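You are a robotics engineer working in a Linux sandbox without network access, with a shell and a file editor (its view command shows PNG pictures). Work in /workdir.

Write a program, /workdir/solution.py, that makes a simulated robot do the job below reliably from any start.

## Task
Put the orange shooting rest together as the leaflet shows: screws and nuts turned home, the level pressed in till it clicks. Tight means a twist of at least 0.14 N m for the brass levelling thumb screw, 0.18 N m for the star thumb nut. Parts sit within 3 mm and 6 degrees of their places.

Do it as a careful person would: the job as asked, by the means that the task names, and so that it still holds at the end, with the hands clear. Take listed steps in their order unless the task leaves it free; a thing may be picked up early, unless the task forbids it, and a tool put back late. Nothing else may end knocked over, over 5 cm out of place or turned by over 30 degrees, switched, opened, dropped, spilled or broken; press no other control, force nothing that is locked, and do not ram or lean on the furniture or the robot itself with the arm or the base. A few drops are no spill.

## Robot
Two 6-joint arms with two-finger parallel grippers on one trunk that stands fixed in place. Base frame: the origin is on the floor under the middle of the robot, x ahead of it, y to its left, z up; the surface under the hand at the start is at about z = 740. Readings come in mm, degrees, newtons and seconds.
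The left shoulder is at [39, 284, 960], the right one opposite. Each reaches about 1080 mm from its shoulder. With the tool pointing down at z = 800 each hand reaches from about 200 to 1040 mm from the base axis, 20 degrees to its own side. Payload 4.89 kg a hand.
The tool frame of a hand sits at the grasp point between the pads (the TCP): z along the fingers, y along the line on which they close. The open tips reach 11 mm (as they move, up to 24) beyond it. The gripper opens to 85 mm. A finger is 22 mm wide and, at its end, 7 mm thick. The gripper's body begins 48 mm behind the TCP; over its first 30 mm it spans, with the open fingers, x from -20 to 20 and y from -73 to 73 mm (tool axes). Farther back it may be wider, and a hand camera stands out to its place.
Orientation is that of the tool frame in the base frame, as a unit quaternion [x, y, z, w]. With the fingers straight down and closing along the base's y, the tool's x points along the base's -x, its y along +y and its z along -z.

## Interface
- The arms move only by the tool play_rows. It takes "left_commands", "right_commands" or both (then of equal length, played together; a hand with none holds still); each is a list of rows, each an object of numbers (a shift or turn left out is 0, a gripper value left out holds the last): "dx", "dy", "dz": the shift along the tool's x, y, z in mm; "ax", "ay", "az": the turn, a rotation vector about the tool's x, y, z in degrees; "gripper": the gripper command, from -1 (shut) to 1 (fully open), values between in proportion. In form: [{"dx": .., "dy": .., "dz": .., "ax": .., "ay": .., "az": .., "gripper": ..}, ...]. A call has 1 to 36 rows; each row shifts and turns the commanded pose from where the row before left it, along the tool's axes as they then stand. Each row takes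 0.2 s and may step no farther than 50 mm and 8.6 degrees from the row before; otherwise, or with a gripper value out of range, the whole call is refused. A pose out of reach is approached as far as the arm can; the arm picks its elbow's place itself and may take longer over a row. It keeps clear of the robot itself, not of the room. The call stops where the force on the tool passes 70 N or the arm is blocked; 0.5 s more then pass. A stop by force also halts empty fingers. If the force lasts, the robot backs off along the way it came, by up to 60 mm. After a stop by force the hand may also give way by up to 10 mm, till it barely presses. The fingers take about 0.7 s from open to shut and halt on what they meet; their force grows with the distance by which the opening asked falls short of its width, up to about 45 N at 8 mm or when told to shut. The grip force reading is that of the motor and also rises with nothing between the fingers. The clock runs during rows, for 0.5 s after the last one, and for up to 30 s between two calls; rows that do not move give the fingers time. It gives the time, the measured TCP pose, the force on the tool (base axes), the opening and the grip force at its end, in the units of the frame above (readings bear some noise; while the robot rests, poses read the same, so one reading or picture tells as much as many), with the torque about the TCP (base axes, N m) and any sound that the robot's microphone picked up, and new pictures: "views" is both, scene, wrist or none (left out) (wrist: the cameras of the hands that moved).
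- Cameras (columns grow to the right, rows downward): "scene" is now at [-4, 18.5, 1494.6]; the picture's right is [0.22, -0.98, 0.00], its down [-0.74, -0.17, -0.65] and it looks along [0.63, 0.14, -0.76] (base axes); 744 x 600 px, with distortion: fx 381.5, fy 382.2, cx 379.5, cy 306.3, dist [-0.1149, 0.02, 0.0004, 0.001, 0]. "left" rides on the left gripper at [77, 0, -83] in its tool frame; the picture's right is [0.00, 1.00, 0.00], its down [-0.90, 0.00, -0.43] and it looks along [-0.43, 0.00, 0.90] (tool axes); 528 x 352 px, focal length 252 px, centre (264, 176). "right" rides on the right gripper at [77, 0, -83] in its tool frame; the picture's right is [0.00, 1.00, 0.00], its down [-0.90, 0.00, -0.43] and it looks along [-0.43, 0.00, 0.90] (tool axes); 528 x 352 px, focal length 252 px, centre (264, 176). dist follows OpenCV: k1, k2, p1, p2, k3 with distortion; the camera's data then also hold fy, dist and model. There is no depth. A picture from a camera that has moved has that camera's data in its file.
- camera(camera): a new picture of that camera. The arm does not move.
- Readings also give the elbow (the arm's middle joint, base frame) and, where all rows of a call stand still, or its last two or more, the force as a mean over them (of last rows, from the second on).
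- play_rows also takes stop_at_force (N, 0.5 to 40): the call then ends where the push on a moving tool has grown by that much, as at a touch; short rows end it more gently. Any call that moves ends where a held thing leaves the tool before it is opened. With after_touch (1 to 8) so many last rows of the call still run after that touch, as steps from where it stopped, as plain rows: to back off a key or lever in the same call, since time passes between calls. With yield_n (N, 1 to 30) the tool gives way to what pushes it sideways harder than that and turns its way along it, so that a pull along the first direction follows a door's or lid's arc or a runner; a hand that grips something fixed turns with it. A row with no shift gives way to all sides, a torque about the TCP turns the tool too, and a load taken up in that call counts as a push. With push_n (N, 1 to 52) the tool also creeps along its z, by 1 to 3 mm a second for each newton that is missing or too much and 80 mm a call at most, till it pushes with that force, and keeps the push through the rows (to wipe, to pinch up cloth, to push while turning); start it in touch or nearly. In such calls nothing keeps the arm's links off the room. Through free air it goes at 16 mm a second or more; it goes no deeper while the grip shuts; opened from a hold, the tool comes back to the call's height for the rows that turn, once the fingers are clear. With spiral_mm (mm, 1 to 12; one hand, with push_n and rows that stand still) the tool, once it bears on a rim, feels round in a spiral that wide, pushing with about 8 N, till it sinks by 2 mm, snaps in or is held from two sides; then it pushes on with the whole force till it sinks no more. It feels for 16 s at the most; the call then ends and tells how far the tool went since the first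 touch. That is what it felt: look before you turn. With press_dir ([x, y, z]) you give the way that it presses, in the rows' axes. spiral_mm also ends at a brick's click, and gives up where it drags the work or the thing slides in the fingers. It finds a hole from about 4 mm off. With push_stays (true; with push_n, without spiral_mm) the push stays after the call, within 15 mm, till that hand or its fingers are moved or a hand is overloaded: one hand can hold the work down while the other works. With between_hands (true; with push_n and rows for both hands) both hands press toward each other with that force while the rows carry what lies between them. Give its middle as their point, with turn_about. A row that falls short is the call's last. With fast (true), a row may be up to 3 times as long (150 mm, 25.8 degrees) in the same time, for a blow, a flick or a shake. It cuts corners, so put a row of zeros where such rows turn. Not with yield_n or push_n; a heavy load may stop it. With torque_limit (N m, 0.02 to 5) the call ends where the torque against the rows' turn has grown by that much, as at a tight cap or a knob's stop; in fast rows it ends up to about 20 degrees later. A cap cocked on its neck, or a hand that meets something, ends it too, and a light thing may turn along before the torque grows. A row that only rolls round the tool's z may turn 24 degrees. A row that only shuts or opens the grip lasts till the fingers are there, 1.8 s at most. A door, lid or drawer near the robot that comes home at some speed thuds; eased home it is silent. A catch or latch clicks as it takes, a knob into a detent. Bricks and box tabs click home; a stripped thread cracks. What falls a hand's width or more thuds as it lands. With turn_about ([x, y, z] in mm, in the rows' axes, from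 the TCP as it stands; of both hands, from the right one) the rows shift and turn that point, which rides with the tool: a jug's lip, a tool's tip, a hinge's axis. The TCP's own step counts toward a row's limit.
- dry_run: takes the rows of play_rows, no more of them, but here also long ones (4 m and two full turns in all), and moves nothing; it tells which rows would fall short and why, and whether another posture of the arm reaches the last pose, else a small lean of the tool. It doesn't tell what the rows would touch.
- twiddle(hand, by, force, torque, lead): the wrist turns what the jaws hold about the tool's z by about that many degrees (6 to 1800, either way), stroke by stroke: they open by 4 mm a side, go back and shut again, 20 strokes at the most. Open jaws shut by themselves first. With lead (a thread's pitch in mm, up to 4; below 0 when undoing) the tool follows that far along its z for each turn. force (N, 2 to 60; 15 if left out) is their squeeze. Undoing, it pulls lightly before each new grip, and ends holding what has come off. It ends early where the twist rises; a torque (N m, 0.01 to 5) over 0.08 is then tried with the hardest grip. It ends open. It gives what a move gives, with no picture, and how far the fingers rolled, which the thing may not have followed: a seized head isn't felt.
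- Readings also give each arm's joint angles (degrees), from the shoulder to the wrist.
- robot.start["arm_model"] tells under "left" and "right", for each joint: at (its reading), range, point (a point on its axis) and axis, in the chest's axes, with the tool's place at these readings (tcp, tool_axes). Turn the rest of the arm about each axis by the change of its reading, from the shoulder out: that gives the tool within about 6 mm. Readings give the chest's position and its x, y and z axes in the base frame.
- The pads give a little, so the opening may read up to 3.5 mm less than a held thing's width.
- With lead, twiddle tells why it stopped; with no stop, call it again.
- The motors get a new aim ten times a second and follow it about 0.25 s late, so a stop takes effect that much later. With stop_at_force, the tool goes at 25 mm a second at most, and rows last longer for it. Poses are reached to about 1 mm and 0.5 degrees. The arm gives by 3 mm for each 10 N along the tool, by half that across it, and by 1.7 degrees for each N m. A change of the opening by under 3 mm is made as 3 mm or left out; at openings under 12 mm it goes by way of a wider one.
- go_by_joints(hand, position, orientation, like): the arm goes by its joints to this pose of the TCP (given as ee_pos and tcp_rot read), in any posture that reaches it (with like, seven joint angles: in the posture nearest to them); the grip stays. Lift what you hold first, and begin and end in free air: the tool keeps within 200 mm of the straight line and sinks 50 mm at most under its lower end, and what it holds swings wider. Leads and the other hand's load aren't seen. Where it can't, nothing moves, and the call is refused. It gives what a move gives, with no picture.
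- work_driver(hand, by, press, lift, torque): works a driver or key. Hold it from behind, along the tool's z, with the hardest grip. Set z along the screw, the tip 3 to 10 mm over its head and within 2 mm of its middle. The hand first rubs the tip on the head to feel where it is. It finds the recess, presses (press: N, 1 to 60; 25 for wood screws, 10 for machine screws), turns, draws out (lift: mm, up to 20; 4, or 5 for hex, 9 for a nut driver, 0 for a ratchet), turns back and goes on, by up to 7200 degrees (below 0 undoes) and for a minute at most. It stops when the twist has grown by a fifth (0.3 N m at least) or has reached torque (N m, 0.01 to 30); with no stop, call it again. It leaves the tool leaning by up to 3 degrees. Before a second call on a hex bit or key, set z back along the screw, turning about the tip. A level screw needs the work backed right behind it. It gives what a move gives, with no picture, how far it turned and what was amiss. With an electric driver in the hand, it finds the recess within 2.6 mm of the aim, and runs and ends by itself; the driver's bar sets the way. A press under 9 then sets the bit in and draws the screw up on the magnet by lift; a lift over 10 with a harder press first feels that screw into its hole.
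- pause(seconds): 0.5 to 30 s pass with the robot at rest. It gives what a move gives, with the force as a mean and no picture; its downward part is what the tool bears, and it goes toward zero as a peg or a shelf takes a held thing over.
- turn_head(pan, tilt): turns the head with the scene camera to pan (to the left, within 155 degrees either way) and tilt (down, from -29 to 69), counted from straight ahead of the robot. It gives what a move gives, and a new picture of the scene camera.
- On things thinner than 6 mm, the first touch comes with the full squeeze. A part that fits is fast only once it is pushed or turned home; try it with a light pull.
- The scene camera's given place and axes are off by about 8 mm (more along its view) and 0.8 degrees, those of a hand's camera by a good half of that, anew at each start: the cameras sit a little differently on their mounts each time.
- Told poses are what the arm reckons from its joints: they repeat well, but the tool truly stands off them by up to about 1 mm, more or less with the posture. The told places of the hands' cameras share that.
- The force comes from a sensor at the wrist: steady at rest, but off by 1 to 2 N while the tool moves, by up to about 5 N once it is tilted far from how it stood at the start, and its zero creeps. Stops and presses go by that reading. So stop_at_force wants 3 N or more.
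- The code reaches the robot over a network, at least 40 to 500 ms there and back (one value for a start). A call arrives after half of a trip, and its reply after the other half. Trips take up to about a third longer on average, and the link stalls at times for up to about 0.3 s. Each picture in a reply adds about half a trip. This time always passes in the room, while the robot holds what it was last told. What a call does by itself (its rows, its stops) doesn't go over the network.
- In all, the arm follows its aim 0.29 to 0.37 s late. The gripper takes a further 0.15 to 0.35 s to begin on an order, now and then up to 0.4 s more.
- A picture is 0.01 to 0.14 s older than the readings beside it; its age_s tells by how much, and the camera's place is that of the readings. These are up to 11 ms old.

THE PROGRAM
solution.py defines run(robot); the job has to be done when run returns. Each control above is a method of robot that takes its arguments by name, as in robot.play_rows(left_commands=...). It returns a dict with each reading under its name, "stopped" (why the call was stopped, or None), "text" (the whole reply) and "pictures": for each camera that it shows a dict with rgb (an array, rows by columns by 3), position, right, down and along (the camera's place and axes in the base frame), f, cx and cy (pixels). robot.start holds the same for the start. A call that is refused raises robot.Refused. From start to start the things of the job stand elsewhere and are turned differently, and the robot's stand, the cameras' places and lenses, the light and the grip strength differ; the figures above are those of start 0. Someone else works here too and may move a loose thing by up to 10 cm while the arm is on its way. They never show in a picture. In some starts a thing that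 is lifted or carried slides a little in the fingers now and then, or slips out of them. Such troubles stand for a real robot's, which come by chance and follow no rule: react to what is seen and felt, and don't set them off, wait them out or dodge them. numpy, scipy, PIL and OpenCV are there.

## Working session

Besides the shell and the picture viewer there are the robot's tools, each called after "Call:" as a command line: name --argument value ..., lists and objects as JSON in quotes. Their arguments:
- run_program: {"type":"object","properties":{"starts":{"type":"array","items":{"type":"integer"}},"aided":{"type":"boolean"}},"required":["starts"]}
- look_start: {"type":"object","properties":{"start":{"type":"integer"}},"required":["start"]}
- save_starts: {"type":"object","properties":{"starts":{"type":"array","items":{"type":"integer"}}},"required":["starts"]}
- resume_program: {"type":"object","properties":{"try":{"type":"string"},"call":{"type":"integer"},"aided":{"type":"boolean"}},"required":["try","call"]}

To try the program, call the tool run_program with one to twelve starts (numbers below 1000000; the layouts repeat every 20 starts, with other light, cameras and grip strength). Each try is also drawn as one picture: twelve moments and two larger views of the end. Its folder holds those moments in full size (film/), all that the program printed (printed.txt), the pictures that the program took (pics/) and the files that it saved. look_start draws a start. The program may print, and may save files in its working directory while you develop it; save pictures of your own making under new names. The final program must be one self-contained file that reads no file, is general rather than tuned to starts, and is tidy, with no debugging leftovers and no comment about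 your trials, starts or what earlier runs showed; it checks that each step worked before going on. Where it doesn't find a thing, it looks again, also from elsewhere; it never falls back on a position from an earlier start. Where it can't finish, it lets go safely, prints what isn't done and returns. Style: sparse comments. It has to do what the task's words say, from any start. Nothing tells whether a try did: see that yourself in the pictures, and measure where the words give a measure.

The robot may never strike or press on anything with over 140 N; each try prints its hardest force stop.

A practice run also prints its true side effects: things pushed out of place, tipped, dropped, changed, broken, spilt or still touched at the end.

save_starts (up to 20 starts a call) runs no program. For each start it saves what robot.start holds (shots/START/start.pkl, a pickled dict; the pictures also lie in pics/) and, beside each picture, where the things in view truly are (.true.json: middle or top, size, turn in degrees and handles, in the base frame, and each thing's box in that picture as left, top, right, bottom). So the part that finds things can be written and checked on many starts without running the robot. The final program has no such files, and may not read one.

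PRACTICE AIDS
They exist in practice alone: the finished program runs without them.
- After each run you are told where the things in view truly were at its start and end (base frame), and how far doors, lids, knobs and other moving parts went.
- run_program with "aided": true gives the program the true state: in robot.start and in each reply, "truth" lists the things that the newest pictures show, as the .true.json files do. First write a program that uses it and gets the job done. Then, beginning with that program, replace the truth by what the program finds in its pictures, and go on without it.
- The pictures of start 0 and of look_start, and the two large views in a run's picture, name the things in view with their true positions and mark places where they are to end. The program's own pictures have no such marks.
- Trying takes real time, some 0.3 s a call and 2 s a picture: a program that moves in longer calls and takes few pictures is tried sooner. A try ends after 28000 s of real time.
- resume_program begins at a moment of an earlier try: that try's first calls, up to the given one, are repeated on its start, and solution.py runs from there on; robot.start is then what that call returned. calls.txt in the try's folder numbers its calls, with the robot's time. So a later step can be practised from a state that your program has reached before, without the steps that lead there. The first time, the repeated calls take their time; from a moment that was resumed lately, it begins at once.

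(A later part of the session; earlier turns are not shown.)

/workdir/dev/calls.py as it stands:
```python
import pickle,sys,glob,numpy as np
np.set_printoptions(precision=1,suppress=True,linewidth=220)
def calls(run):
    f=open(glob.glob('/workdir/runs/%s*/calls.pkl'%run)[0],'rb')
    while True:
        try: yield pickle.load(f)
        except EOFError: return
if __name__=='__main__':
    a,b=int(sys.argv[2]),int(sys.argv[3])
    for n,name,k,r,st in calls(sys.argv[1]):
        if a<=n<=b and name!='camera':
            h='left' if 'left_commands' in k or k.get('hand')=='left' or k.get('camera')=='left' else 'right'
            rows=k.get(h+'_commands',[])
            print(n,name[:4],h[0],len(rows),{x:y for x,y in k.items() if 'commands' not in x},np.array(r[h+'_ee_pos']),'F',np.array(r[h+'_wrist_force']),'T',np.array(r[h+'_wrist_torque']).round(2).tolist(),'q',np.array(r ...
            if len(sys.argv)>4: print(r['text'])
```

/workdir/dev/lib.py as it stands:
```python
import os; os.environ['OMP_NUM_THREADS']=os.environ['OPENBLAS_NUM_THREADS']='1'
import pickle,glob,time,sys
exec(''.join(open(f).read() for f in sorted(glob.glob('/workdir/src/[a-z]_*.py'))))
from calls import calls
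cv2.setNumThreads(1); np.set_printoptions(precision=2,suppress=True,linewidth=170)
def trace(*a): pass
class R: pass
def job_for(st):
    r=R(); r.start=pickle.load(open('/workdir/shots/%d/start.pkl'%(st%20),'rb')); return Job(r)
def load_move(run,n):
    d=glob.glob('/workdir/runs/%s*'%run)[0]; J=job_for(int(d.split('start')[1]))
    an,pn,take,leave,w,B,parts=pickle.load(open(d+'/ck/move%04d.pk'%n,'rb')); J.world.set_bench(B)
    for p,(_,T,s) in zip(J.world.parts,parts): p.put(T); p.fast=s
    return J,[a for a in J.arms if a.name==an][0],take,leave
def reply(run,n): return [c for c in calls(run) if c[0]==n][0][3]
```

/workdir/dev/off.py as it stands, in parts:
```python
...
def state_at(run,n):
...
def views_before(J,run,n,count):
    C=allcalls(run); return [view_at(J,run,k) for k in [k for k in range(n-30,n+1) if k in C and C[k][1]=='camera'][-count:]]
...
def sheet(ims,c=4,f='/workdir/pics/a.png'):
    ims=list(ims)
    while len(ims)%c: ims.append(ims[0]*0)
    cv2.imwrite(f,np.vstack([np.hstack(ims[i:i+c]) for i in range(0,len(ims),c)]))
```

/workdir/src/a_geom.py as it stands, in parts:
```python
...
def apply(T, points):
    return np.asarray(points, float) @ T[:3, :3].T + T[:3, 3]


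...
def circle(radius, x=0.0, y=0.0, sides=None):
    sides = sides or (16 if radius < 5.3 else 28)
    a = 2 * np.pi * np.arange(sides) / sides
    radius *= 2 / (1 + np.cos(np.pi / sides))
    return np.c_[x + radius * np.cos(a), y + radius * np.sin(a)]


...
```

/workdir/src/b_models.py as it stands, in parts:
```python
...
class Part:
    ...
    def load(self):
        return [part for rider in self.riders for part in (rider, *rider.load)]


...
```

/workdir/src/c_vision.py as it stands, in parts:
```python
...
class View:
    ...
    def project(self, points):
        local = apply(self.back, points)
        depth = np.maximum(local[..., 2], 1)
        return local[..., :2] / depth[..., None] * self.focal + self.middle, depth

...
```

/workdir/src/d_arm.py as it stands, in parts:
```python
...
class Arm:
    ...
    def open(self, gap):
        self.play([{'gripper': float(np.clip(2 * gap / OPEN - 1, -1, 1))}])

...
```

```bash
cd /workdir && cat src/b_models.py; cat dev/sum.sh dev/lg.sh dev/off.py
```

```text
# ---------------------------------------------------------------- the hand

CAMERA = shift(77, 0, -83) @ turn(Y, -25.5) @ turn(Z, 90)
DOWN = turn(Y, 180)
OPEN = 85.0


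def tip_reach(gap):
    """How far the finger tips reach beyond the TCP."""
    return np.sqrt(57.5 ** 2 - (gap / 2 - 5.7) ** 2) - 33


def link(a, b, half):
    along = unit(np.subtract(b, a)) * half
    across = np.array([-along[1], along[0]])
    return [a - 0.7 * along - across, b + 0.7 * along - across, b + 0.7 * along + across, a - 0.7 * along + across]


@functools.cache
def hand_model(gap):
    """The solids of the fingers and of the rest of the hand, in the tool frame."""
    tip, y = tip_reach(gap), gap / 2
    pivot = np.array([y + 7.5, tip - 44.5])
    knuckle = pivot + (18, -6.5)
    crank = np.arctan2(pivot[1] + 77.5, pivot[0] - 13.2) - 0.99
    elbow = np.array([30.6 + 31.7 * np.cos(crank), -83.5 + 31.7 * np.sin(crank)])

    def pair(outline, half):
        return [slab([(k * a, b) for a, b in outline], -half, half, 'black').moved(turn(Z, 90)) for k in (1, -1)]

    fingers = pair(rectangle(y, y + 7.5, tip - 37.5, tip), 11)
    fingers += pair([(y + 7, tip - 3), (y + 12, tip - 3), (y + 14, tip - 20), (y + 14, tip - 40), (y + 7, tip - 40)], 8)
    body = pair(link(np.array([13.2, -77.5]), pivot, 6), 19.5) + pair(link(pivot, knuckle, 6), 13.5)
    body += pair(link(knuckle, elbow, 6), 13.5) + pair(link(np.array([30.6, -83.5]), elbow, 6), 9)
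    body += [Solid(level(rectangle(-16, 16, -42, 42), -80), level(rectangle(-16, 16, -20, 20), -48), 'black'),
             box(-16, 16, -42, 42, -98, -80, 'black'), box(-55, -20, -17, 17, -122, -83, 'black'),
             box(-16, 16, -16, 16, -28, 0, 'black').moved(CAMERA), rod(39, -190, -96, 'black')]
    return fingers, body


@functools.cache
def hand_points(gap):
    """Surface samples of the hand, and the room that each one needs."""
    fingers, body = hand_model(gap)
    fine = np.vstack([Shape(fingers, step=5).skin[0][:, :3], Shape(fingers, step=4).edges[:, :3],
                      fingers[0].corners, fingers[1].corners])
    coarse = np.vstack([s.skin(14)[::1 if len(s.low) < 9 else 2, :3] for s in body] + [s.corners for s in body])
    return np.vstack([fine, coarse]), np.r_[np.zeros(len(fine)), np.full(len(coarse), 4.0)]


# ---------------------------------------------------------------- the bench, in the frame of the tripod base

TABLE = -12.0
FEET = [(125 * np.cos(a), 125 * np.sin(a)) for a in np.radians([60, -60, 180])]
FOOT_TOP, LEVEL_X, LEVEL_TOP, HUB_TOP, POST_TOP = 26.0, -75.0, 43.5, 56.0, 72.0
RACK_HOLES, RACK_TOP = [(-145, 265), (-145, 327.5), (-145, 390)], 34.0
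# Where a part stands in its holder and how deep, and the tilts at which it can be laid down.
STANDS = {'ring': [(-45, 215, 10, 5)], 'wheel': [(-35, 345, 8, 6)], 'pin': [(85, 345, 5.5, 18)],
          'column': [(75, 220, 3.5, 50.5)], 'washer': [(-80, -385, 12, 5), (-135, -385, 12, 5)],
          'screw': [(x, y, 4, 30) for x, y in RACK_HOLES]}
LAYS = {'screw': [72], 'level': [0, 90], 'wheel': [0], 'column': [0, 77], 'cradle': [0], 'jaw': [0, 90, -55],
        'nut': [0, -90], 'bag': [0, 90], 'pin': [87]}

TRIPOD = Shape(
    [rod(29.8, 3, HUB_TOP, 'orange'), rod(16.7, HUB_TOP, POST_TOP, 'steel'), rod(11.4, 28, LEVEL_TOP, 'orange', LEVEL_X)]
    + [rod(15.8, 0, FOOT_TOP, 'orange', x, y) for x, y in FEET]
    + [slab([(20, 3), (117, 3), (117, 20.5), (20, 41.5)], -11.5, 11.5, 'orange').moved(turn(Z, a)) for a in (60, -60, 180)],
    [Mark(rectangle(-9.2, 9.2, -9.2, 9.2), POST_TOP), Mark(circle(5.3, LEVEL_X), LEVEL_TOP)]
    + [Mark(circle(4.3, x, y), FOOT_TOP) for x, y in FEET], step=3.5)
HOLDERS = Shape(
    [box(-159.8, -130.2, 245.2, 409.8, 0, RACK_TOP, 'wood'), box(-133.8, -116.2, 151.2, 168.8, 0, 12, 'wood'),
     box(57.2, 92.8, 202.2, 237.8, 0, 54, 'wood'), box(73.2, 96.8, 333.2, 356.8, 0, 23.5, 'wood')]
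    + [box(-2.3, 45.3, y - 6, y + 6, 0, 35, 'wood') for y in (-260, -380)]
    + [rod(2.6, 0, 11, 'wood', -135, y) for y in (-70, 70)],
    [Mark(circle(4.4, x, y), RACK_TOP) for x, y in RACK_HOLES]
    + [Mark(circle(5.4, -125, 160), 12), Mark(rectangle(65.3, 84.7, 210.3, 229.7), 54)], step=3.5)
POSTS = ([rod(21, 0, 10, 'wood', -45, 215), rod(16, 10, 15, 'wood', -45, 215),
          rod(21, 0, 8, 'wood', -35, 345), rod(16, 8, 14, 'wood', -35, 345)]
         + [rod(r, 0, top, 'wood', x, -385) for x in (-80, -135) for r, top in ((5.8, 12), (3, 17))])
BOARD = box(-178, 128, -428, 428, TABLE, -0.5, 'wood')
MAT = box(-177, 127, -427, 427, -1, 0, 'board')
TOP = box(-440, 370, -490, 1400, TABLE - 60, TABLE, 'wood')
SURROUNDINGS = [slab([(140, TABLE), (340, TABLE), (290, 260), (273, 260), (140, 0)], -217, 217, None),
                box(-180, 130, 438, 1400, TABLE, 2, None), box(-110, 130, 505, 1400, TABLE, 110, None),
                box(15, 55, 452, 505, TABLE, 135, None), box(70, 125, 480, 505, TABLE, 100, None),
                slab([(135, TABLE), (340, TABLE), (290, 260), (268, 260), (135, 0)], 580, 1400, None),
                box(385, 500, -2000, 2000, -750, 1500, None)]


# ---------------------------------------------------------------- the parts

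def spins(count):
    return [turn(Z, 360 * k / count) for k in range(count)]


class Grip:
    """The tool's pose in a part's frame when the pads close on `width` at `point`.

    They close along `across`; the fingers lean by `lean` from the part's -z, reach `depth` past the point
    and stand `aside` from it.
    """

    def __init__(self, point, across, width, depth, lean, aside, flip, cost):
        self.width, self.lean, self.cost, self.point = width, lean, cost, np.array(point, float)
        self.opening, self.axial = min(round(width) + 13, 85), lean == 0 and point[2] > 20
        self.flat = lean == 0 and 0 < point[2] - depth < 2.1
        self.pose = (shift(*point) @ turn(Z, across - 90) @ DOWN @ turn(Y, lean)
                     @ shift(aside, 0, depth - tip_reach(width)) @ turn(Z, flip))

    def cramped(self, aside):
        """The same grip for a tight spot: opened less, and moved aside."""
        grip = copy.copy(self)
        grip.opening, grip.pose = round(self.width) + 7, self.pose @ shift(aside)
        grip.axial, grip.cost = self.axial and not aside, self.cost + abs(aside) / 4
        return grip


def grips(point, across, width, depth, leans=range(-165, 181, 15), cost=0.0, asides=(0,)):
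    return [Grip(point, across, width, depth, lean, aside, flip, cost + abs(aside) / 4)
            for lean in leans for aside in asides for flip in (0, 180) if lean or not aside]


def end_grips(point, width, depth, cost, leans=(0,)):
    """Grips that close along the part's z axis."""
    found = grips((0, 0, 0), 90, width, depth, leans, cost)
    for grip in found:
        grip.pose, grip.point = shift(*point) @ turn(X, 90) @ grip.pose, np.array(point, float)
    return found


class Kind:
    """A sort of part: its shape, its symmetry, how it can lie and how it can be held."""

    def __init__(self, name, solids, marks, symmetry, rests, holds, wobble=28, contrast=1.0):
        self.name, self.symmetry, self.holds = name, np.array(symmetry), holds
        self.shape = Shape(solids, marks, 2.0 if Shape(solids).radius < 40 else 3.0, contrast)
        self.rough = Shape(solids, marks, step=max(3.0, self.shape.radius / 9))
        self.rests, self.wobble = rests, wobble
        self.spins = self.symmetry[:1] if name == 'wheel' else self.symmetry

    def admits(self, grip):
        """Whether the open hand can come in without touching the part."""
        points, needs = hand_points(grip.opening)
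        way = np.array([grip.pose @ shift(z=-back) for back in (0, 8, 20, 35)])
        return (clearance(carried(way, points), self.shape.solids, 8) - needs / 2).min() > 0.3

    def grips(self):
        return list(filter(self.admits, self.holds))

    def cramped_grips(self):
        return list(filter(self.admits, [grip.cramped(aside) for grip in self.holds for aside in (0, -3, 3)]))

    def points(self):
        return np.vstack([self.rough.edges[:, :3], self.rough.skin[0][:, :3]])

    def nearest(self, place, pose):
        """The place, spun by the part's symmetry to lie nearest to the pose."""
        if len(self.symmetry) == 24:
            return placed(swing(pose[:3, 2], place[:3, 2]) @ pose, place[:3, 3])
        return max(place @ self.symmetry, key=lambda T: np.sum(T[:3, :3] * pose[:3, :3]))

    def resting(self, attitude, spot):
        """The pose in which the part, in this attitude, touches a level surface with its centre over the spot."""
        pose = shift(*spot) @ placed(attitude, 0) @ shift(*-self.shape.centre)
        return shift(z=spot[2] - apply(pose, self.shape.corners)[:, 2].min()) @ pose

    def misfit(self, pose, place):
        """How far, in mm and degrees, a pose is from a place."""
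        place = self.nearest(place, pose)
        return norm(apply(pose, self.shape.centre) - apply(place, self.shape.centre)), norm(rotvec(inv(place) @ pose))


def make_kinds():
    upright, flipped, side = np.eye(4), turn(Y, 180), turn(Y, 90)
    half = range(0, 181, 15)
    star = np.array([(r * np.cos(a), r * np.sin(a)) for k in range(5) for d, r in ((-7, 13.8), (0, 14.4), (7, 13.8))
                     for a in [np.radians(72 * k + d)]])
    spoke = moved([rod(4, 22, 38, 'steel'), rod(6.7, 38, 53.8, 'black')], shift(z=7) @ turn(Y, 90))
    ear = [(21.2, 34.5), (44.2, 34.5), (44.2, 50), (41, 54.5), (32, 54.5), (27, 51)]
    kinds = [
        Kind('base', TRIPOD.solids, TRIPOD.marks, spins(1), [upright], []),
        Kind('holders', HOLDERS.solids, HOLDERS.marks, spins(1), [upright], []),
        Kind('screw', [rod(3.8, 0.5, 30, 'steel'), rod(7.6, 30, 35.7, 'brass'), rod(14.45, 35.7, 46.5, 'brass')], [],
             spins(24), [upright, turn(Y, 72), side, flipped], grips((0, 0, 41), 90, 30, 6, half, asides=(0, 5))
             + grips((0, 0, 18), 90, 7.6, 3, half[7:], 4)
             + end_grips((0, 0, 23.5), 46.5, 5, 2) + end_grips((0, 0, 41), 11, -8.5, 3)),
        Kind('level', [rod(5, 0, 8, 'black'), rod(10.9, 8, 19.2, 'black')], [Mark(circle(9.1), 19.2, 'green')],
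             spins(24), [upright, side, turn(Y, 55), flipped], grips((0, 0, 13.5), 90, 22, 4, half, asides=(0, -6, 6))
             + grips((0, 0, 16), 90, 22, 2.5, half[2:5], 1) + grips((0, 0, 8.5), 90, 22, 2.5, half[8:11], 1)
             + end_grips((0, 0, 9.6), 19.4, 4, 2)),
        Kind('ring', [rod(26.7, 0, 4, 'brass')], [Mark(circle(17.8), 4), Mark(circle(17.8), 0, up=-1)],
             spins(24), [upright], grips((0, 0, 2), 90, 54, 4, half[:4]) + grips((0, 0, 2), 90, 54, 0, [0], 5)),
        Kind('wheel', [rod(25.8, 0, 14, 'steel')] + [s for a in (-90, 30, 150) for s in moved(spoke, turn(Z, a))],
             [Mark(circle(17.8), 14), Mark(circle(17.8), 0, up=-1)], spins(3), [upright],
             [g for a in (0, 120, 240) for g in grips(apply(turn(Z, a), (0, -5, 7)), a, 52, 4.5, range(-30, 31, 15))]),
        Kind('column', [box(-8.7, 8.7, -8.7, 8.7, 0, 93.7, 'steel'), rod(21.8, 50.5, 56.2, 'black')], [],
             spins(4), [upright, turn(Y, 77), turn(Y, 77) @ turn(Z, 45), turn(Y, 109), flipped],
             grips((0, 0, 80), 90, 17.6, 9, half) + grips((0, 0, 18), 90, 17.6, 7, half, 1)
             + [g for a in half[:6] for g in grips((0, 0, 53), a, 44, 6, half[2:10] if a else half, 3 if a else 2)]),
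        Kind('cradle', [rod(17.7, 0, 30.3, 'black'), box(-28.4, 28.4, -85.6, 85.6, 30.3, 38, 'black'),
                        box(26.3, 28.4, -85.6, 85.6, 38, 41.6, 'black'), box(-28.4, -26.3, -85.6, 85.6, 38, 41.6, 'black'),
                        box(20, 75.8, -7.8, 7.8, 30.3, 34, 'black'), rod(7.7, 30.3, 55.8, 'black', 75.8)]
             + [rod(2.7, 38, 58, 'steel', 0, y) for y in (-68, 68)], [Mark(circle(4.3, 75.8), 55.8)],
             spins(1), [upright, flipped, turn(Y, -90)],
             [g for y, cost in ((23, 0), (-23, 0), (40, 1), (-40, 1)) for g in grips((0, y, 36), 0, 57, 8, cost=cost)]),
        Kind('jaw', [box(-17, 21.5, -24.8, 24.8, 0, 3.4, 'steel'), box(18.2, 21.5, -24.8, 24.8, 3.4, 27.8, 'steel')],
             [Mark(circle(3.2), 3.4, 'hole'), Mark(circle(3.2), 0, 'hole', -1)],
             spins(1), [upright, side, turn(X, 90), turn(X, -90), turn(Y, -146)],
             grips((19.85, 0, 22), 0, 3.4, 5, range(-90, 91, 15)) + grips((19.85, 0, 18), 90, 50, 8, cost=1)
             + grips((-8, 0, 1.7), 90, 50, 3, cost=2) + grips((18, 0, 3), 90, 50, 6, cost=2)),
        Kind('washer', [rod(9.8, 0, 3, 'white')], [Mark(circle(3.5), 3), Mark(circle(3.5), 0, up=-1)],
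             spins(24), [upright, side], grips((0, 0, 1.5), 90, 20, 4.5, half[:5], asides=(0, -6, 6))
             + grips((0, 0, 1.5), 90, 20, -0.5, [0], 5), 42),
        Kind('nut', [rod(7.1, 0, 21, 'black'), prism(star, 21, 33, 'black')], [],
             spins(5), [upright, turn(Y, -90), turn(Y, -71), flipped],
             grips((0, 0, 27), 0, 28, 3.5, half[:1]) + grips((0, 0, 27), 90, 28, 3, cost=1)
             + grips((0, 0, 9), 90, 14.4, 3, cost=2) + end_grips((0, 0, 16.5), 33, 4, 2)),
        Kind('bag', [box(-44.2, 44.2, -24.4, 24.4, 0, 34.5, 'leather')]
             + [slab([(k * x, z) for x, z in ear], -24.4, 24.4, 'leather') for k in (1, -1)], [],
             spins(2), [upright, turn(X, 90), side, flipped],
             grips((0, 0, 22), 90, 50, 7)
             + [g for x in (-33, 33) for g in grips((x, 0, 46), 90, 50, 7, range(-60, 61, 15), 4)
                + end_grips((x, 0, 27.2), 54.5, 7, 4, range(-165, 181, 15))], 14),
        Kind('pin', [rod(3.9, 0, 59, 'steel'), rod(5.9, 18, 20.5, 'steel'), rod(8.8, 62, 80.2, 'red')]
             + [Solid(level(circle(8.8), z0), level(circle(6), z1), 'red') for z0, z1 in ((62, 59), (80.2, 83.3))], [],
             spins(24), [upright, turn(Y, 87), flipped], grips((0, 0, 72), 90, 18, 7, half)
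             + grips((0, 0, 68), 90, 18, 1.5, [45], 2) + grips((0, 0, 70), 90, 18, 3.5, [60], 2), contrast=0.35),
    ]
    return {k.name: k for k in kinds}


KINDS = make_kinds()


class Part:
    def __init__(self, name, fast=False):
        self.kind, self.name, self.fast = KINDS[name], name, fast
        self.pose, self.solids, self.views, self.riders = None, [], [], []

    def put(self, pose):
        """Sets the pose; whatever sits on the part goes along."""
        if pose is not None:
            pose = rigid(pose)
            if len(self.kind.symmetry) == 24:
                across = np.cross(Z, pose[:3, 2]) if abs(pose[2, 2]) < 0.99 else Y
                pose = pose @ turn(Z, np.degrees(np.arctan2(-across @ pose[:3, 0], across @ pose[:3, 1])))
        for rider in self.riders:
            rider.put(pose @ inv(self.pose) @ rider.pose)
        self.pose, self.views = pose, []
        self.solids = [] if pose is None else moved(self.kind.shape.solids, pose)

    @property
    def centre(self):
        return apply(self.pose, self.kind.shape.centre)

    @property
    def load(self):
        return [part for rider in self.riders for part in (rider, *rider.load)]


class World:
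    """Where the bench and the parts are believed to be."""

    def __init__(self):
        names = 'screw screw screw level ring wheel column cradle jaw jaw washer washer nut nut bag pin'
        self.base, self.holders = Part('base', True), Part('holders', True)
        self.parts = [self.base, self.holders] + [Part(name) for name in names.split()]
        self.bench, self.fixed, self.unseen = None, [], []

    def set_bench(self, pose):
        self.bench, self.fixed = pose, moved([TOP, BOARD, MAT] + POSTS + SURROUNDINGS, pose)
        self.base.put(pose)
        self.holders.put(pose)

    def named(self, name):
        return [part for part in self.parts if part.name == name]

    def solids(self, without=()):
        return self.fixed + self.unseen + [s for p in self.parts if p not in without for s in p.solids]

    def floor(self, points):
        """The height of the board or table under each point."""
        local = apply(inv(self.bench), points)
        on_board = (local[..., :2] > BOARD.least[:2]).all(-1) & (local[..., :2] < BOARD.most[:2]).all(-1)
        return self.bench[2, 3] + np.where(on_board, 0, TABLE)

    def lowered(self, kind, pose):
        """The pose taken straight down onto the board or table."""
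        centre = apply(pose, kind.shape.centre)
        return kind.resting(pose, (*centre[:2], self.floor(centre)))

    def settled(self, kind, pose):
        """The pose made to lie flat where a toppled part nearly does, since shadows and glints tilt a fit."""
        ups = [(rest @ spin)[2, :3] for rest in kind.rests[1:] for spin in kind.symmetry]
        if ups and np.ptp(self.floor(apply(pose, kind.shape.corners))) < 1:
            up = min(ups, key=lambda u: angle(u, pose[2, :3]))
            flat = self.lowered(kind, pose @ shift(*kind.shape.centre) @ swing(up, pose[2, :3]) @ shift(*-kind.shape.centre))
            distance, turned = kind.misfit(pose, flat)
            if distance < 4 and turned < 9:
                return flat
        return pose
#!/bin/bash
for d in /workdir/runs/$1*; do echo "$(basename $d): $(grep '===' $d/log.txt | tail -1)"; grep -E "TROUBLE|Error|Trouble:|REFUSED|heard: (thud|crack)|limit at" $d/log.txt | awk '{k=$0; sub(/^[0-9]+ [0-9]+ /,"",k); if(k!=p) print "   " $0; p=k}' | cut -c1-130 | head -${N:-8}; done
#!/bin/bash
# lg.sh RUN a b [grep]
awk -v a=$2 -v b=$3 '$1>=a && $1<=b' /workdir/runs/$1*/log.txt | grep -E "${4:-.}" | sed -E "s/'press_dir': \[[^]]*\],? ?//; s/\| anew.*(true)/\1/; s/ +/ /g; s/the (left|right) tool went since the first touch/went/; s/it sank and bears again, or is held from two sides/sank/" | cut -c1-${W:-190}
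from lib import *
import json,functools
from PIL import Image
@functools.cache
def allcalls(run): return {c[0]:c for c in calls(run)}
def state_at(run,n):
    d=glob.glob('/workdir/runs/%s*'%run)[0]; J=job_for(int(d.split('start')[1]))
    ck=max(int(f[-8:-4]) for f in glob.glob(d+'/ck/*.pkl') if int(f[-8:-4])<=n); st=pickle.load(open(d+'/ck/%04d.pkl'%ck,'rb'))
    J.world.set_bench(st['bench']); parts=st['parts']
    mv=[int(f[-7:-3]) for f in glob.glob(d+'/ck/move*.pk') if ck<=int(f[-7:-3])<=n]
    if mv: parts=pickle.load(open(d+'/ck/move%04d.pk'%max(mv),'rb'))[-1]
    for p,(_,T,s) in zip(J.world.parts,parts): p.put(T); p.fast=s
    for a,(m,b,g,aim) in zip(J.arms,st['arms']): a.mount,a.bias,a.grey=m,b,g
    return J
def view_at(J,run,n):
    d=glob.glob('/workdir/runs/%s*'%run)[0]; C=allcalls(run); cam=C[n][2]['camera']; arm=[a for a in J.arms if a.name==cam][0]
    k=n
    while 'left_ee_pos' not in C[k][3] or C[k][1]=='camera': k-=1
    arm.note(C[k][3]); f=sorted((g for g in glob.glob(d+'/pics/*.png') if '/000_' not in g),key=lambda g:int(g.split('/')[-1].split('_')[0]))[sum(c[1]=='camera' for j,c in C.items() if j<n)][:-4]; p=json.load(open(f+'.json')); p['rgb']=np.array(Image.open(f+'.png').convert('RGB'))
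    return View(p,arm)
def views_before(J,run,n,count):
    C=allcalls(run); return [view_at(J,run,k) for k in [k for k in range(n-30,n+1) if k in C and C[k][1]=='camera'][-count:]]
def truth(run,n,word):
    C=allcalls(run); k=n
    while k>0:
        t=[t for t in C[k][3].get('truth') or [] if word in t['name']]
        if t: return t
        k-=1
def overlay(v,items,centre,k=3,box=(400,300)):
    im=cv2.resize((255*np.clip(v.image[:,:,::-1],0,1)**1.5).astype(np.uint8),None,fx=k,fy=k,interpolation=cv2.INTER_CUBIC)
    for (sh,T),col in zip(items,((0,255,0),(255,0,255))):
        P,uv=v.outline(sh,T)[:2]
        for p in (uv+.5)*k-.5:
            if 0<p[0]<im.shape[1] and 0<p[1]<im.shape[0]: cv2.circle(im,(int(round(p[0])),int(round(p[1]))),1,col,-1)
    c=np.clip(v.project(np.array(centre,float))[0]*k,0,v.size*k-1)
    return np.ascontiguousarray(cv2.getRectSubPix(im,box,tuple(map(float,c)))[::-1,::-1])
def sheet(ims,c=4,f='/workdir/pics/a.png'):
    ims=list(ims)
    while len(ims)%c: ims.append(ims[0]*0)
    cv2.imwrite(f,np.vstack([np.hstack(ims[i:i+c]) for i in range(0,len(ims),c)]))
```

```bash
cd /workdir && cat dev/sub.py dev/lib.py dev/r3.py && W=170 dev/lg.sh 025*start65 0 99999 'bag|TROUBLE|missing' | tail -40; ls runs/025*start65
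```

```text
def sub(f,a,b,n=1):
    f='/workdir/'+f; s=open(f).read(); assert a in s,(f,a); open(f,'w').write(s.replace(a,b,n))
import os; os.environ['OMP_NUM_THREADS']=os.environ['OPENBLAS_NUM_THREADS']='1'
import pickle,glob,time,sys
exec(''.join(open(f).read() for f in sorted(glob.glob('/workdir/src/[a-z]_*.py'))))
from calls import calls
cv2.setNumThreads(1); np.set_printoptions(precision=2,suppress=True,linewidth=170)
def trace(*a): pass
class R: pass
def job_for(st):
    r=R(); r.start=pickle.load(open('/workdir/shots/%d/start.pkl'%(st%20),'rb')); return Job(r)
def load_move(run,n):
    d=glob.glob('/workdir/runs/%s*'%run)[0]; J=job_for(int(d.split('start')[1]))
    an,pn,take,leave,w,B,parts=pickle.load(open(d+'/ck/move%04d.pk'%n,'rb')); J.world.set_bench(B)
    for p,(_,T,s) in zip(J.world.parts,parts): p.put(T); p.fast=s
    return J,[a for a in J.arms if a.name==an][0],take,leave
def reply(run,n): return [c for c in calls(run) if c[0]==n][0][3]
from off import *
J=state_at('024_start52',1060); W=J.world
for p in W.parts:
    if not p.fast and p.pose is not None: print(p.name,apply(inv(W.bench),p.centre))
w=[p for p in W.named('washer') if not p.fast][0]
seat=[s for n,s in J.seats if n=='washer'][0]
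for xy in ((28,-97),(10,-127),(0,-60),(-30,-40),(40,0),(50,20),(0,80),(-40,35),(80,-30),(-20,-100),(30,100),(90,0)):
    w.put(W.bench@shift(*xy)); t=time.time()
    try: m=plan(J.arms,w,[seat],W); r='grip %s lean %d total %.0f'%(m.arm.name,m.grip.lean,m.total)
    except NoGrip:
        try: a,tool,way=plan_drag(J.arms,w,W); r='drag %s %s tilt %.0f'%(a.name,way,angle(tool[:3,2],-Z))
        except Trouble as e: r=str(e)
    print(xy,r,'%.1fs'%(time.time()-t))
497 1561 missing level
584 1752 TROUBLE the wheel slipped out of the fingers
620 1819 missing wheel
851 2434 TROUBLE the nut slipped out of the fingers
887 2513 missing
976 3090 study bag kept 2058 0.64 [ 50.4 -180.1 1.2] tilt 1 yaw -0 true d[ 1.6 -0.2 1.2] tilt 0/1 yaw 0
976 3090 MOVE bag left w 50 lean 0 tilt 1>0 from [ 50.4 -180.1 1.2] tilt 1 yaw -0 to [ -0.4 0.6 126.6] tilt 0 yaw 89 
979 3096 reach bag q 0.65 [ 0.3 0.2 -1.1] true d[ 1.7 -0.1 0.1] tilt 0/1 yaw 0
986 3120 DROP bag [ 14.8 -22.5 205.6] tilt 0 yaw -79
987 3122 TROUBLE the bag slipped out of the fingers
1023 3197 missing bag
1028 3219 study bag kept -495 -0.55 [ 13.5 -21.1 -1.8] tilt 1 yaw -81 true d[-14.4 -21.4 -90.8] tilt 0/1 yaw -89
1032 3235 study bag kept 324 0.17 [91.6 -3.5 43.8] tilt 89 yaw 76 true d[-18.3 0.1 21. ] tilt 91/89 yaw -178
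1032 3235 drag bag left [ -0. -100.4 0. ] 0.0
1045 3278 study bag kept -1400 -0.70 [130. -73.2 22.1] tilt 89 yaw 1 true d[ -6.8 -97.8 -0.9] tilt 91/89 yaw -178
1055 3303 study bag kept 326 0.21 [131.4 25.4 27.5] tilt 85 yaw 3 true d[-5.1 0.9 6.7] tilt 91/85 yaw -178
1089 3384 study bag kept 86 0.04 [114.5 21.1 48.8] tilt 94 yaw 87 true d[-21.6 -3.5 23.7] tilt 91/94 yaw -178
1093 3394 study bag kept -1616 -0.64 [ -8.6 24.2 128.5] tilt 92 yaw -71 true d[-36.9 51.2 11.4] tilt 0/92 yaw -89
1127 3478 study bag kept 86 0.06 [101.6 6.1 21.2] tilt 84 yaw -8 true d[-8.6 6.7 0.8] tilt 91/84 yaw -178
1131 3489 study bag kept -577 -0.46 [208.9 247.5 42.6] tilt 175 yaw -175 true d[ 73.9 251.4 -7.8] tilt 91/175 yaw -178
1165 3573 study bag kept -432 -0.20 [113.7 8. 69.3] tilt 177 yaw -86 true d[-24.5 11.8 18.8] tilt 91/177 yaw -178
1165 3573 drag bag left [ -0. -100.4 0. ] 0.0
1178 3617 study bag kept -1455 -0.66 [123.1 -75.4 27.1] tilt 92 yaw 15 true d[ -11.1 -100.1 3.9] tilt 90/92 yaw -180
1218 3715 study bag kept 197 0.09 [147.8 0.2 45.7] tilt 92 yaw 52 true d[-20.6 1.5 22.3] tilt 90/92 yaw -180
1252 3803 study bag kept 298 0.22 [105.2 3.1 23.4] tilt 82 yaw -16 true d[-9. 4.8 5.1] tilt 90/82 yaw -180
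1256 3812 study bag kept 6 0.00 [123.8 21.2 45. ] tilt 95 yaw 151 true d[-15.9 -4.3 20.4] tilt 90/95 yaw -180
1285 3876 TROUBLE the bag is nowhere to be seen
1321 3960 missing bag
1326 3980 study bag kept 395 0.22 [98.5 1.6 37.6] tilt 90 yaw 108 true d[-15.5 3.3 15.2] tilt 90/90 yaw -180
1330 3992 study bag kept 343 0.19 [97.9 1.6 38.5] tilt 90 yaw 53 true d[-16. 3.2 16.4] tilt 90/90 yaw -180
1370 4089 study bag kept 191 0.09 [95.4 -1.9 43.6] tilt 89 yaw 77 true d[-18.5 1.2 21.6] tilt 90/89 yaw -180
1374 4099 study bag kept -1533 -0.57 [-11.7 22.2 123.9] tilt 90 yaw -129 true d[-39.8 49.2 7.4] tilt 0/90 yaw -89
1408 4183 study bag kept -20 -0.01 [105.4 -16.5 38.6] tilt 90 yaw 93 true d[ -8.6 -14.7 16.2] tilt 90/90 yaw -180
1412 4191 study bag kept -111 -0.07 [91.8 6.3 33.9] tilt 83 yaw 34 true d[-22.3 8.4 14.8] tilt 90/83 yaw -180
1446 4283 study bag kept -402 -0.19 [117.6 2.7 67.5] tilt 172 yaw -85 true d[-26.1 6.9 18.2] tilt 90/172 yaw -180
1480 4367 study bag kept 156 0.07 [95.7 -1.8 44.9] tilt 90 yaw 91 true d[-18.2 0.6 22.6] tilt 90/90 yaw -180
1484 4377 study bag kept -1544 -0.62 [ -8.2 23.7 123. ] tilt 90 yaw -147 true d[-37. 50.6 6.6] tilt 0/90 yaw -89
1488 4389 study bag kept -1482 -0.64 [-459.5 734.1 55.3] tilt 112 yaw 108 true d[-485.8 708.8 -71.1] tilt 0/112 yaw -89
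1522 4476 study bag kept 159 0.11 [94.8 4.9 29.8] tilt 83 yaw 22 true d[-19.3 7. 10.9] tilt 90/83 yaw -180
1551 4545 TROUBLE the bag is nowhere to be seen
calls.pkl
calls.txt
ck
dbg
film
film.png
log.txt
pics
printed.txt
solution.py
```

```bash
cd /workdir && cat dev/dbg.py; python dev/dbg.py 025*start65 'rec_bag' 1028 1260 16; awk '$1>=1028 && $1<=1060' runs/025*start65/log.txt | cut -c1-220
```

```text
import sys,glob,cv2,numpy as np,re
run,pat=sys.argv[1:3]; a,b=(int(sys.argv[3]),int(sys.argv[4])) if len(sys.argv)>3 else (0,99999)
fs=[f for f in sorted(glob.glob('/workdir/runs/%s*/dbg/*.jpg'%run)) if re.search(pat,f.split('/')[-1]) and a<=int(f.split('/')[-1][:4])<=b][:int(sys.argv[5]) if len(sys.argv)>5 else 16]
ims=[cv2.imread(f) for f in fs]; c=min(4,len(ims))
while len(ims)%c: ims.append(ims[0]*0)
cv2.imwrite('/workdir/pics/a.png',np.vstack([np.hstack(ims[i:i+c]) for i in range(0,len(ims),c)])); print(len(fs))
16
1028 3219   study bag kept -495 -0.55 [ 13.5 -21.1  -1.8] tilt 1 yaw -81 | anew -341 -0.38 [ 13.8 -18.5  53.2] tilt 21 yaw -2 true d[-14.4 -21.4 -90.8] tilt 0/1 yaw -89
1032 3235   study bag kept 324 0.17 [91.6 -3.5 43.8] tilt 89 yaw 76 | anew 666 0.45 [128.3  23.4  25.2] tilt 89 yaw 2 true d[-18.3   0.1  21. ] tilt 91/89 yaw -178
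1032 3235 drag bag left [  -0.  -100.4    0. ] 0.0
1033 3242    . play l 1  [834.1 113.5 877.9] F [ 0.7  0.4 -0.7] gap 0.0 
1038 3256    . play l 15 {'stop_at_force': 3.5} [854.7 118.9 829.9] F [1.4 0.4 0. ] gap 0.0 STOP10 touch
1039 3264    . play l 33 {'push_n': 6, 'press_dir': [-0.0, 0.0, 1.0]} [855.8  22.9 775.6] F [1.  6.8 5.9] gap 0.0 
1045 3278   study bag kept -1400 -0.70 [130.  -73.2  22.1] tilt 89 yaw 1 | anew -913 -0.58 [123.4 -84.1  19. ] tilt 80 yaw 101 true d[ -6.8 -97.8  -0.9] tilt 91/89 yaw -178
1055 3303   study bag kept 326 0.21 [131.4  25.4  27.5] tilt 85 yaw 3 | anew 971 0.78 [137.   24.   23.8] tilt 91 yaw 2 true d[-5.1  0.9  6.7] tilt 91/85 yaw -178
```

View /workdir/pics/a.png

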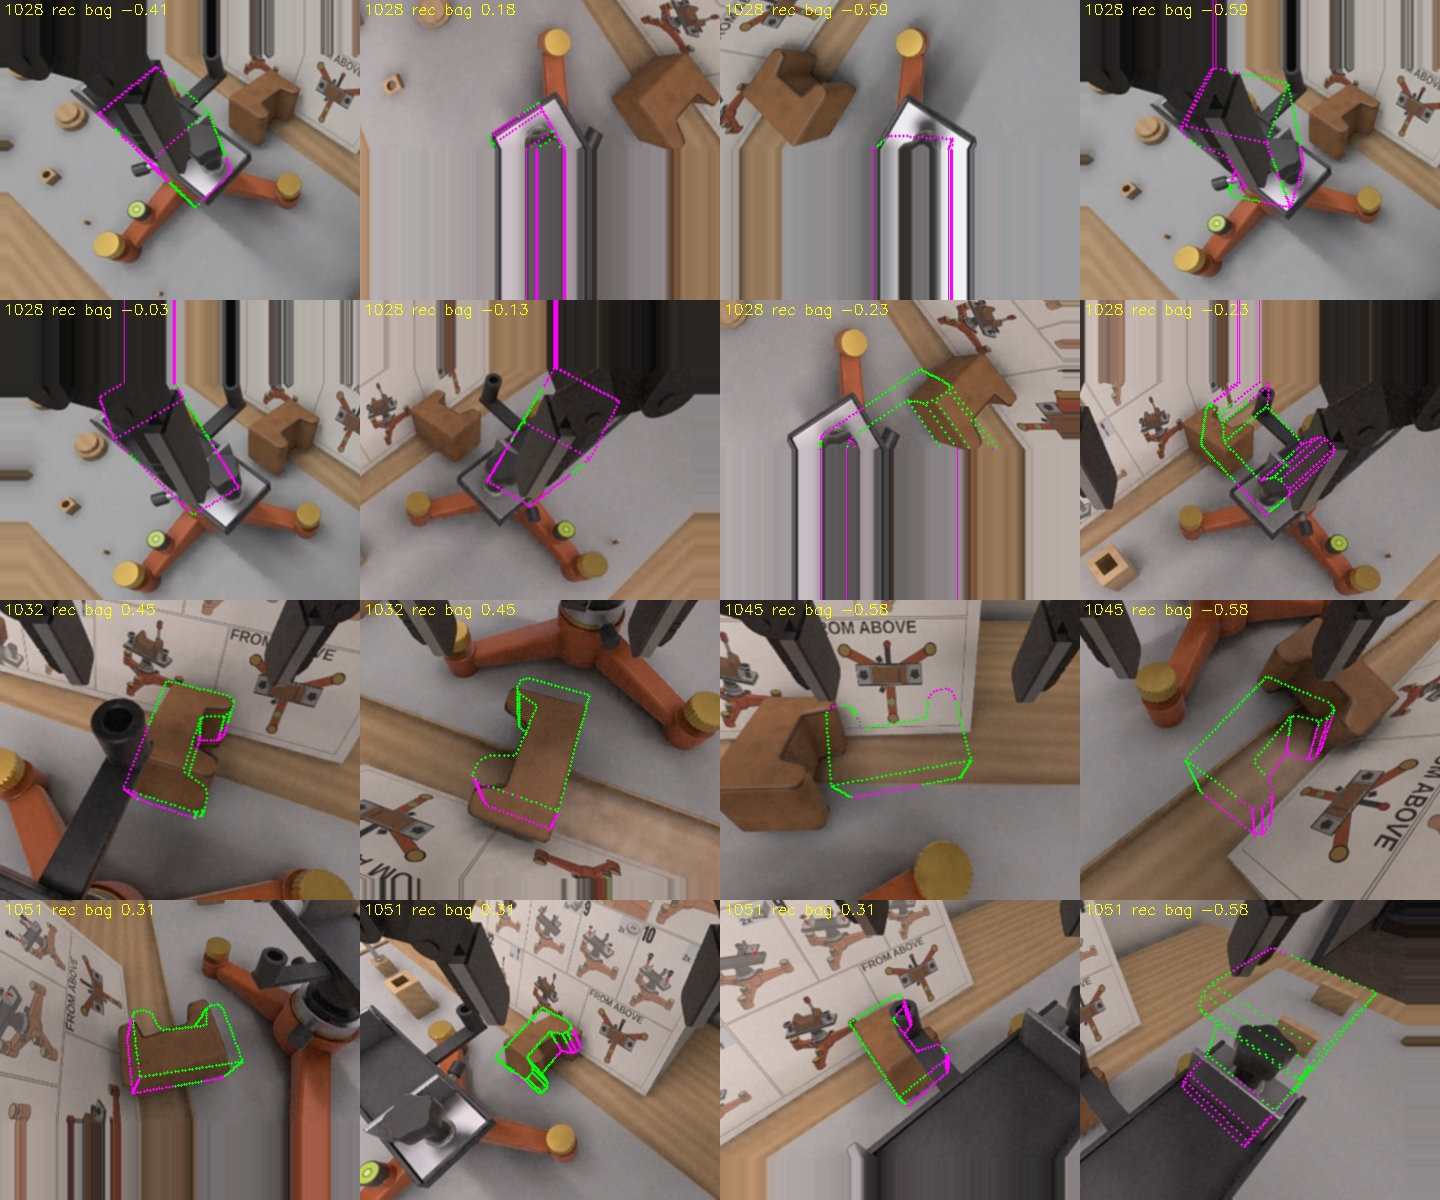

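```bash
cd /workdir && cat > dev/s1.py <<'E'
from lib import *
import json
for s in range(20):
    T=json.load(open(glob.glob('/workdir/shots/%d/pics/*scene*.true.json'%s)[0])) if glob.glob('/workdir/shots/%d/pics/*scene*.true.json'%s) else json.load(open(glob.glob('/workdir/shots/%d/*scene*.true.json'%s)[0]))
    T=T['things'] if isinstance(T,dict) and 'things' in T else T
    if s==0:
        for t in T: print(t)
        break
E
cd dev && python s1.py | cut -c1-260
```

```text
{'name': 'brass thrust ring', 'centre': [630.0, 335.0, 764.0], 'size': [54.0, 54.0, 4.0], 'yaw': -90.0, 'tilt': 0, 'foot_top_z': [762.0, 766.0], 'box': [303, 282, 324, 298]}
{'name': 'height wheel', 'centre': [640.0, 455.0, 767.0], 'size': [87.0, 101.0, 14.0], 'yaw': -90.0, 'tilt': 0, 'foot_top_z': [760.0, 774.0], 'box': [252, 263, 288, 292]}
{'name': 'square column', 'centre': [744.0, 309.0, 803.0], 'size': [44.0, 44.0, 94.0], 'yaw': 143.0, 'tilt': 1, 'foot_top_z': [756.0, 850.0], 'box': [326, 236, 342, 267]}
{'name': 'black bag cradle', 'centre': [734.0, -224.0, 779.0], 'size': [172.0, 113.0, 58.0], 'yaw': 10.0, 'tilt': 13, 'foot_top_z': [729.0, 829.0], 'box': [508, 265, 563, 313]}
{'name': 'red tipped stop pin', 'centre': [760.0, 465.0, 798.0], 'size': [18.0, 18.0, 83.0], 'yaw': -90.0, 'tilt': 0, 'foot_top_z': [757.0, 840.0], 'box': [278, 229, 288, 249]}
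{'name': 'steel side jaw', 'centre': [464.0, -57.0, 759.0], 'size': [39.0, 50.0, 28.0], 'yaw': -30.0, 'tilt': 19, 'foot_top_z': [740.0, 779.0], 'box': [443, 361, 472, 386]}
{'name': 'white nylon washer', 'centre': [595.0, -265.0, 765.0], 'size': [20.0, 20.0, 3.0], 'yaw': -90.0, 'tilt': 0, 'foot_top_z': [764.0, 767.0], 'box': [544, 335, 552, 343]}
{'name': 'steel side jaw', 'centre': [477.0, -159.0, 762.0], 'size': [39.0, 50.0, 28.0], 'yaw': -18.0, 'tilt': 30, 'foot_top_z': [740.0, 784.0], 'box': [489, 362, 516, 388]}
{'name': 'white nylon washer', 'centre': [540.0, -265.0, 765.0], 'size': [20.0, 20.0, 3.0], 'yaw': -90.0, 'tilt': 0, 'foot_top_z': [764.0, 767.0], 'box': [544, 354, 553, 362]}
{'name': 'leather sand bag', 'centre': [725.0, -60.0, 780.0], 'size': [90.0, 50.0, 56.0], 'yaw': 0.0, 'tilt': 0, 'foot_top_z': [752.0, 808.0], 'box': [456, 263, 480, 303]}
{'name': 'brass levelling thumb screw', 'centre': [459.0, 470.0, 751.0], 'size': [30.0, 30.0, 47.0], 'yaw': 143.0, 'tilt': 72, 'foot_top_z': [729.0, 772.0], 'box': [231, 324, 251, 342]}
{'name': 'brass levelling thumb screw', 'centre': [455.0, 525.0, 751.0], 'size': [30.0, 30.0, 47.0], 'yaw': -21.0, 'tilt': 72, 'foot_top_z': [729.0, 772.0], 'box': [209, 326, 228, 342]}
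{'name': 'brass levelling thumb screw', 'centre': [438.0, 156.0, 755.0], 'size': [30.0, 30.0, 47.0], 'yaw': -124.0, 'tilt': 90, 'foot_top_z': [740.0, 770.0], 'box': [350, 354, 370, 373]}
{'name': 'round spirit level', 'centre': [480.0, 225.0, 749.0], 'size': [22.0, 22.0, 19.0], 'yaw': 88.0, 'tilt': 0, 'foot_top_z': [740.0, 759.0], 'box': [333, 341, 342, 350]}
{'name': 'star thumb nut', 'centre': [470.0, 352.0, 756.0], 'size': [29.0, 29.0, 33.0], 'yaw': -28.0, 'tilt': 0, 'foot_top_z': [740.0, 773.0], 'box': [279, 330, 291, 344]}
{'name': 'star thumb nut', 'centre': [478.0, 3.0, 756.0], 'size': [29.0, 29.0, 33.0], 'yaw': 58.0, 'tilt': 0, 'foot_top_z': [740.0, 773.0], 'box': [425, 354, 438, 369]}
```

```bash
cd /workdir && cat > dev/s1.py <<'E'
from off import *
run='025*start65'
J=state_at(run,1051); B=J.world.bench
V=[v for n in (1032,1045,1051) for v in views_before(J,run,n,3 if n==1051 else 2)]
ims=[]
for v in V[:6]:
    k=1.36
    im=cv2.resize((255*np.clip(v.image[:,:,::-1],0,1)**1.5).astype(np.uint8),None,fx=k,fy=k,interpolation=cv2.INTER_CUBIC)
    for x,z,col in ((128,0,(0,255,255)),(140,-12,(255,0,255)),(160,-12,(0,255,0)),(180,-12,(255,0,0))):
        uv,d=v.project(apply(B,[(x,y,z) for y in range(-220,221,6)]))
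        for p in (uv[d>5]+.5)*k-.5:
            if abs(p).max()<2000: cv2.circle(im,(int(p[0]),int(p[1])),1,col,-1)
    ims.append(im[::-1,::-1].copy())
sheet(ims,2)
E
cd dev && python s1.py | cut -c1-260
```

```text
(no output)
```

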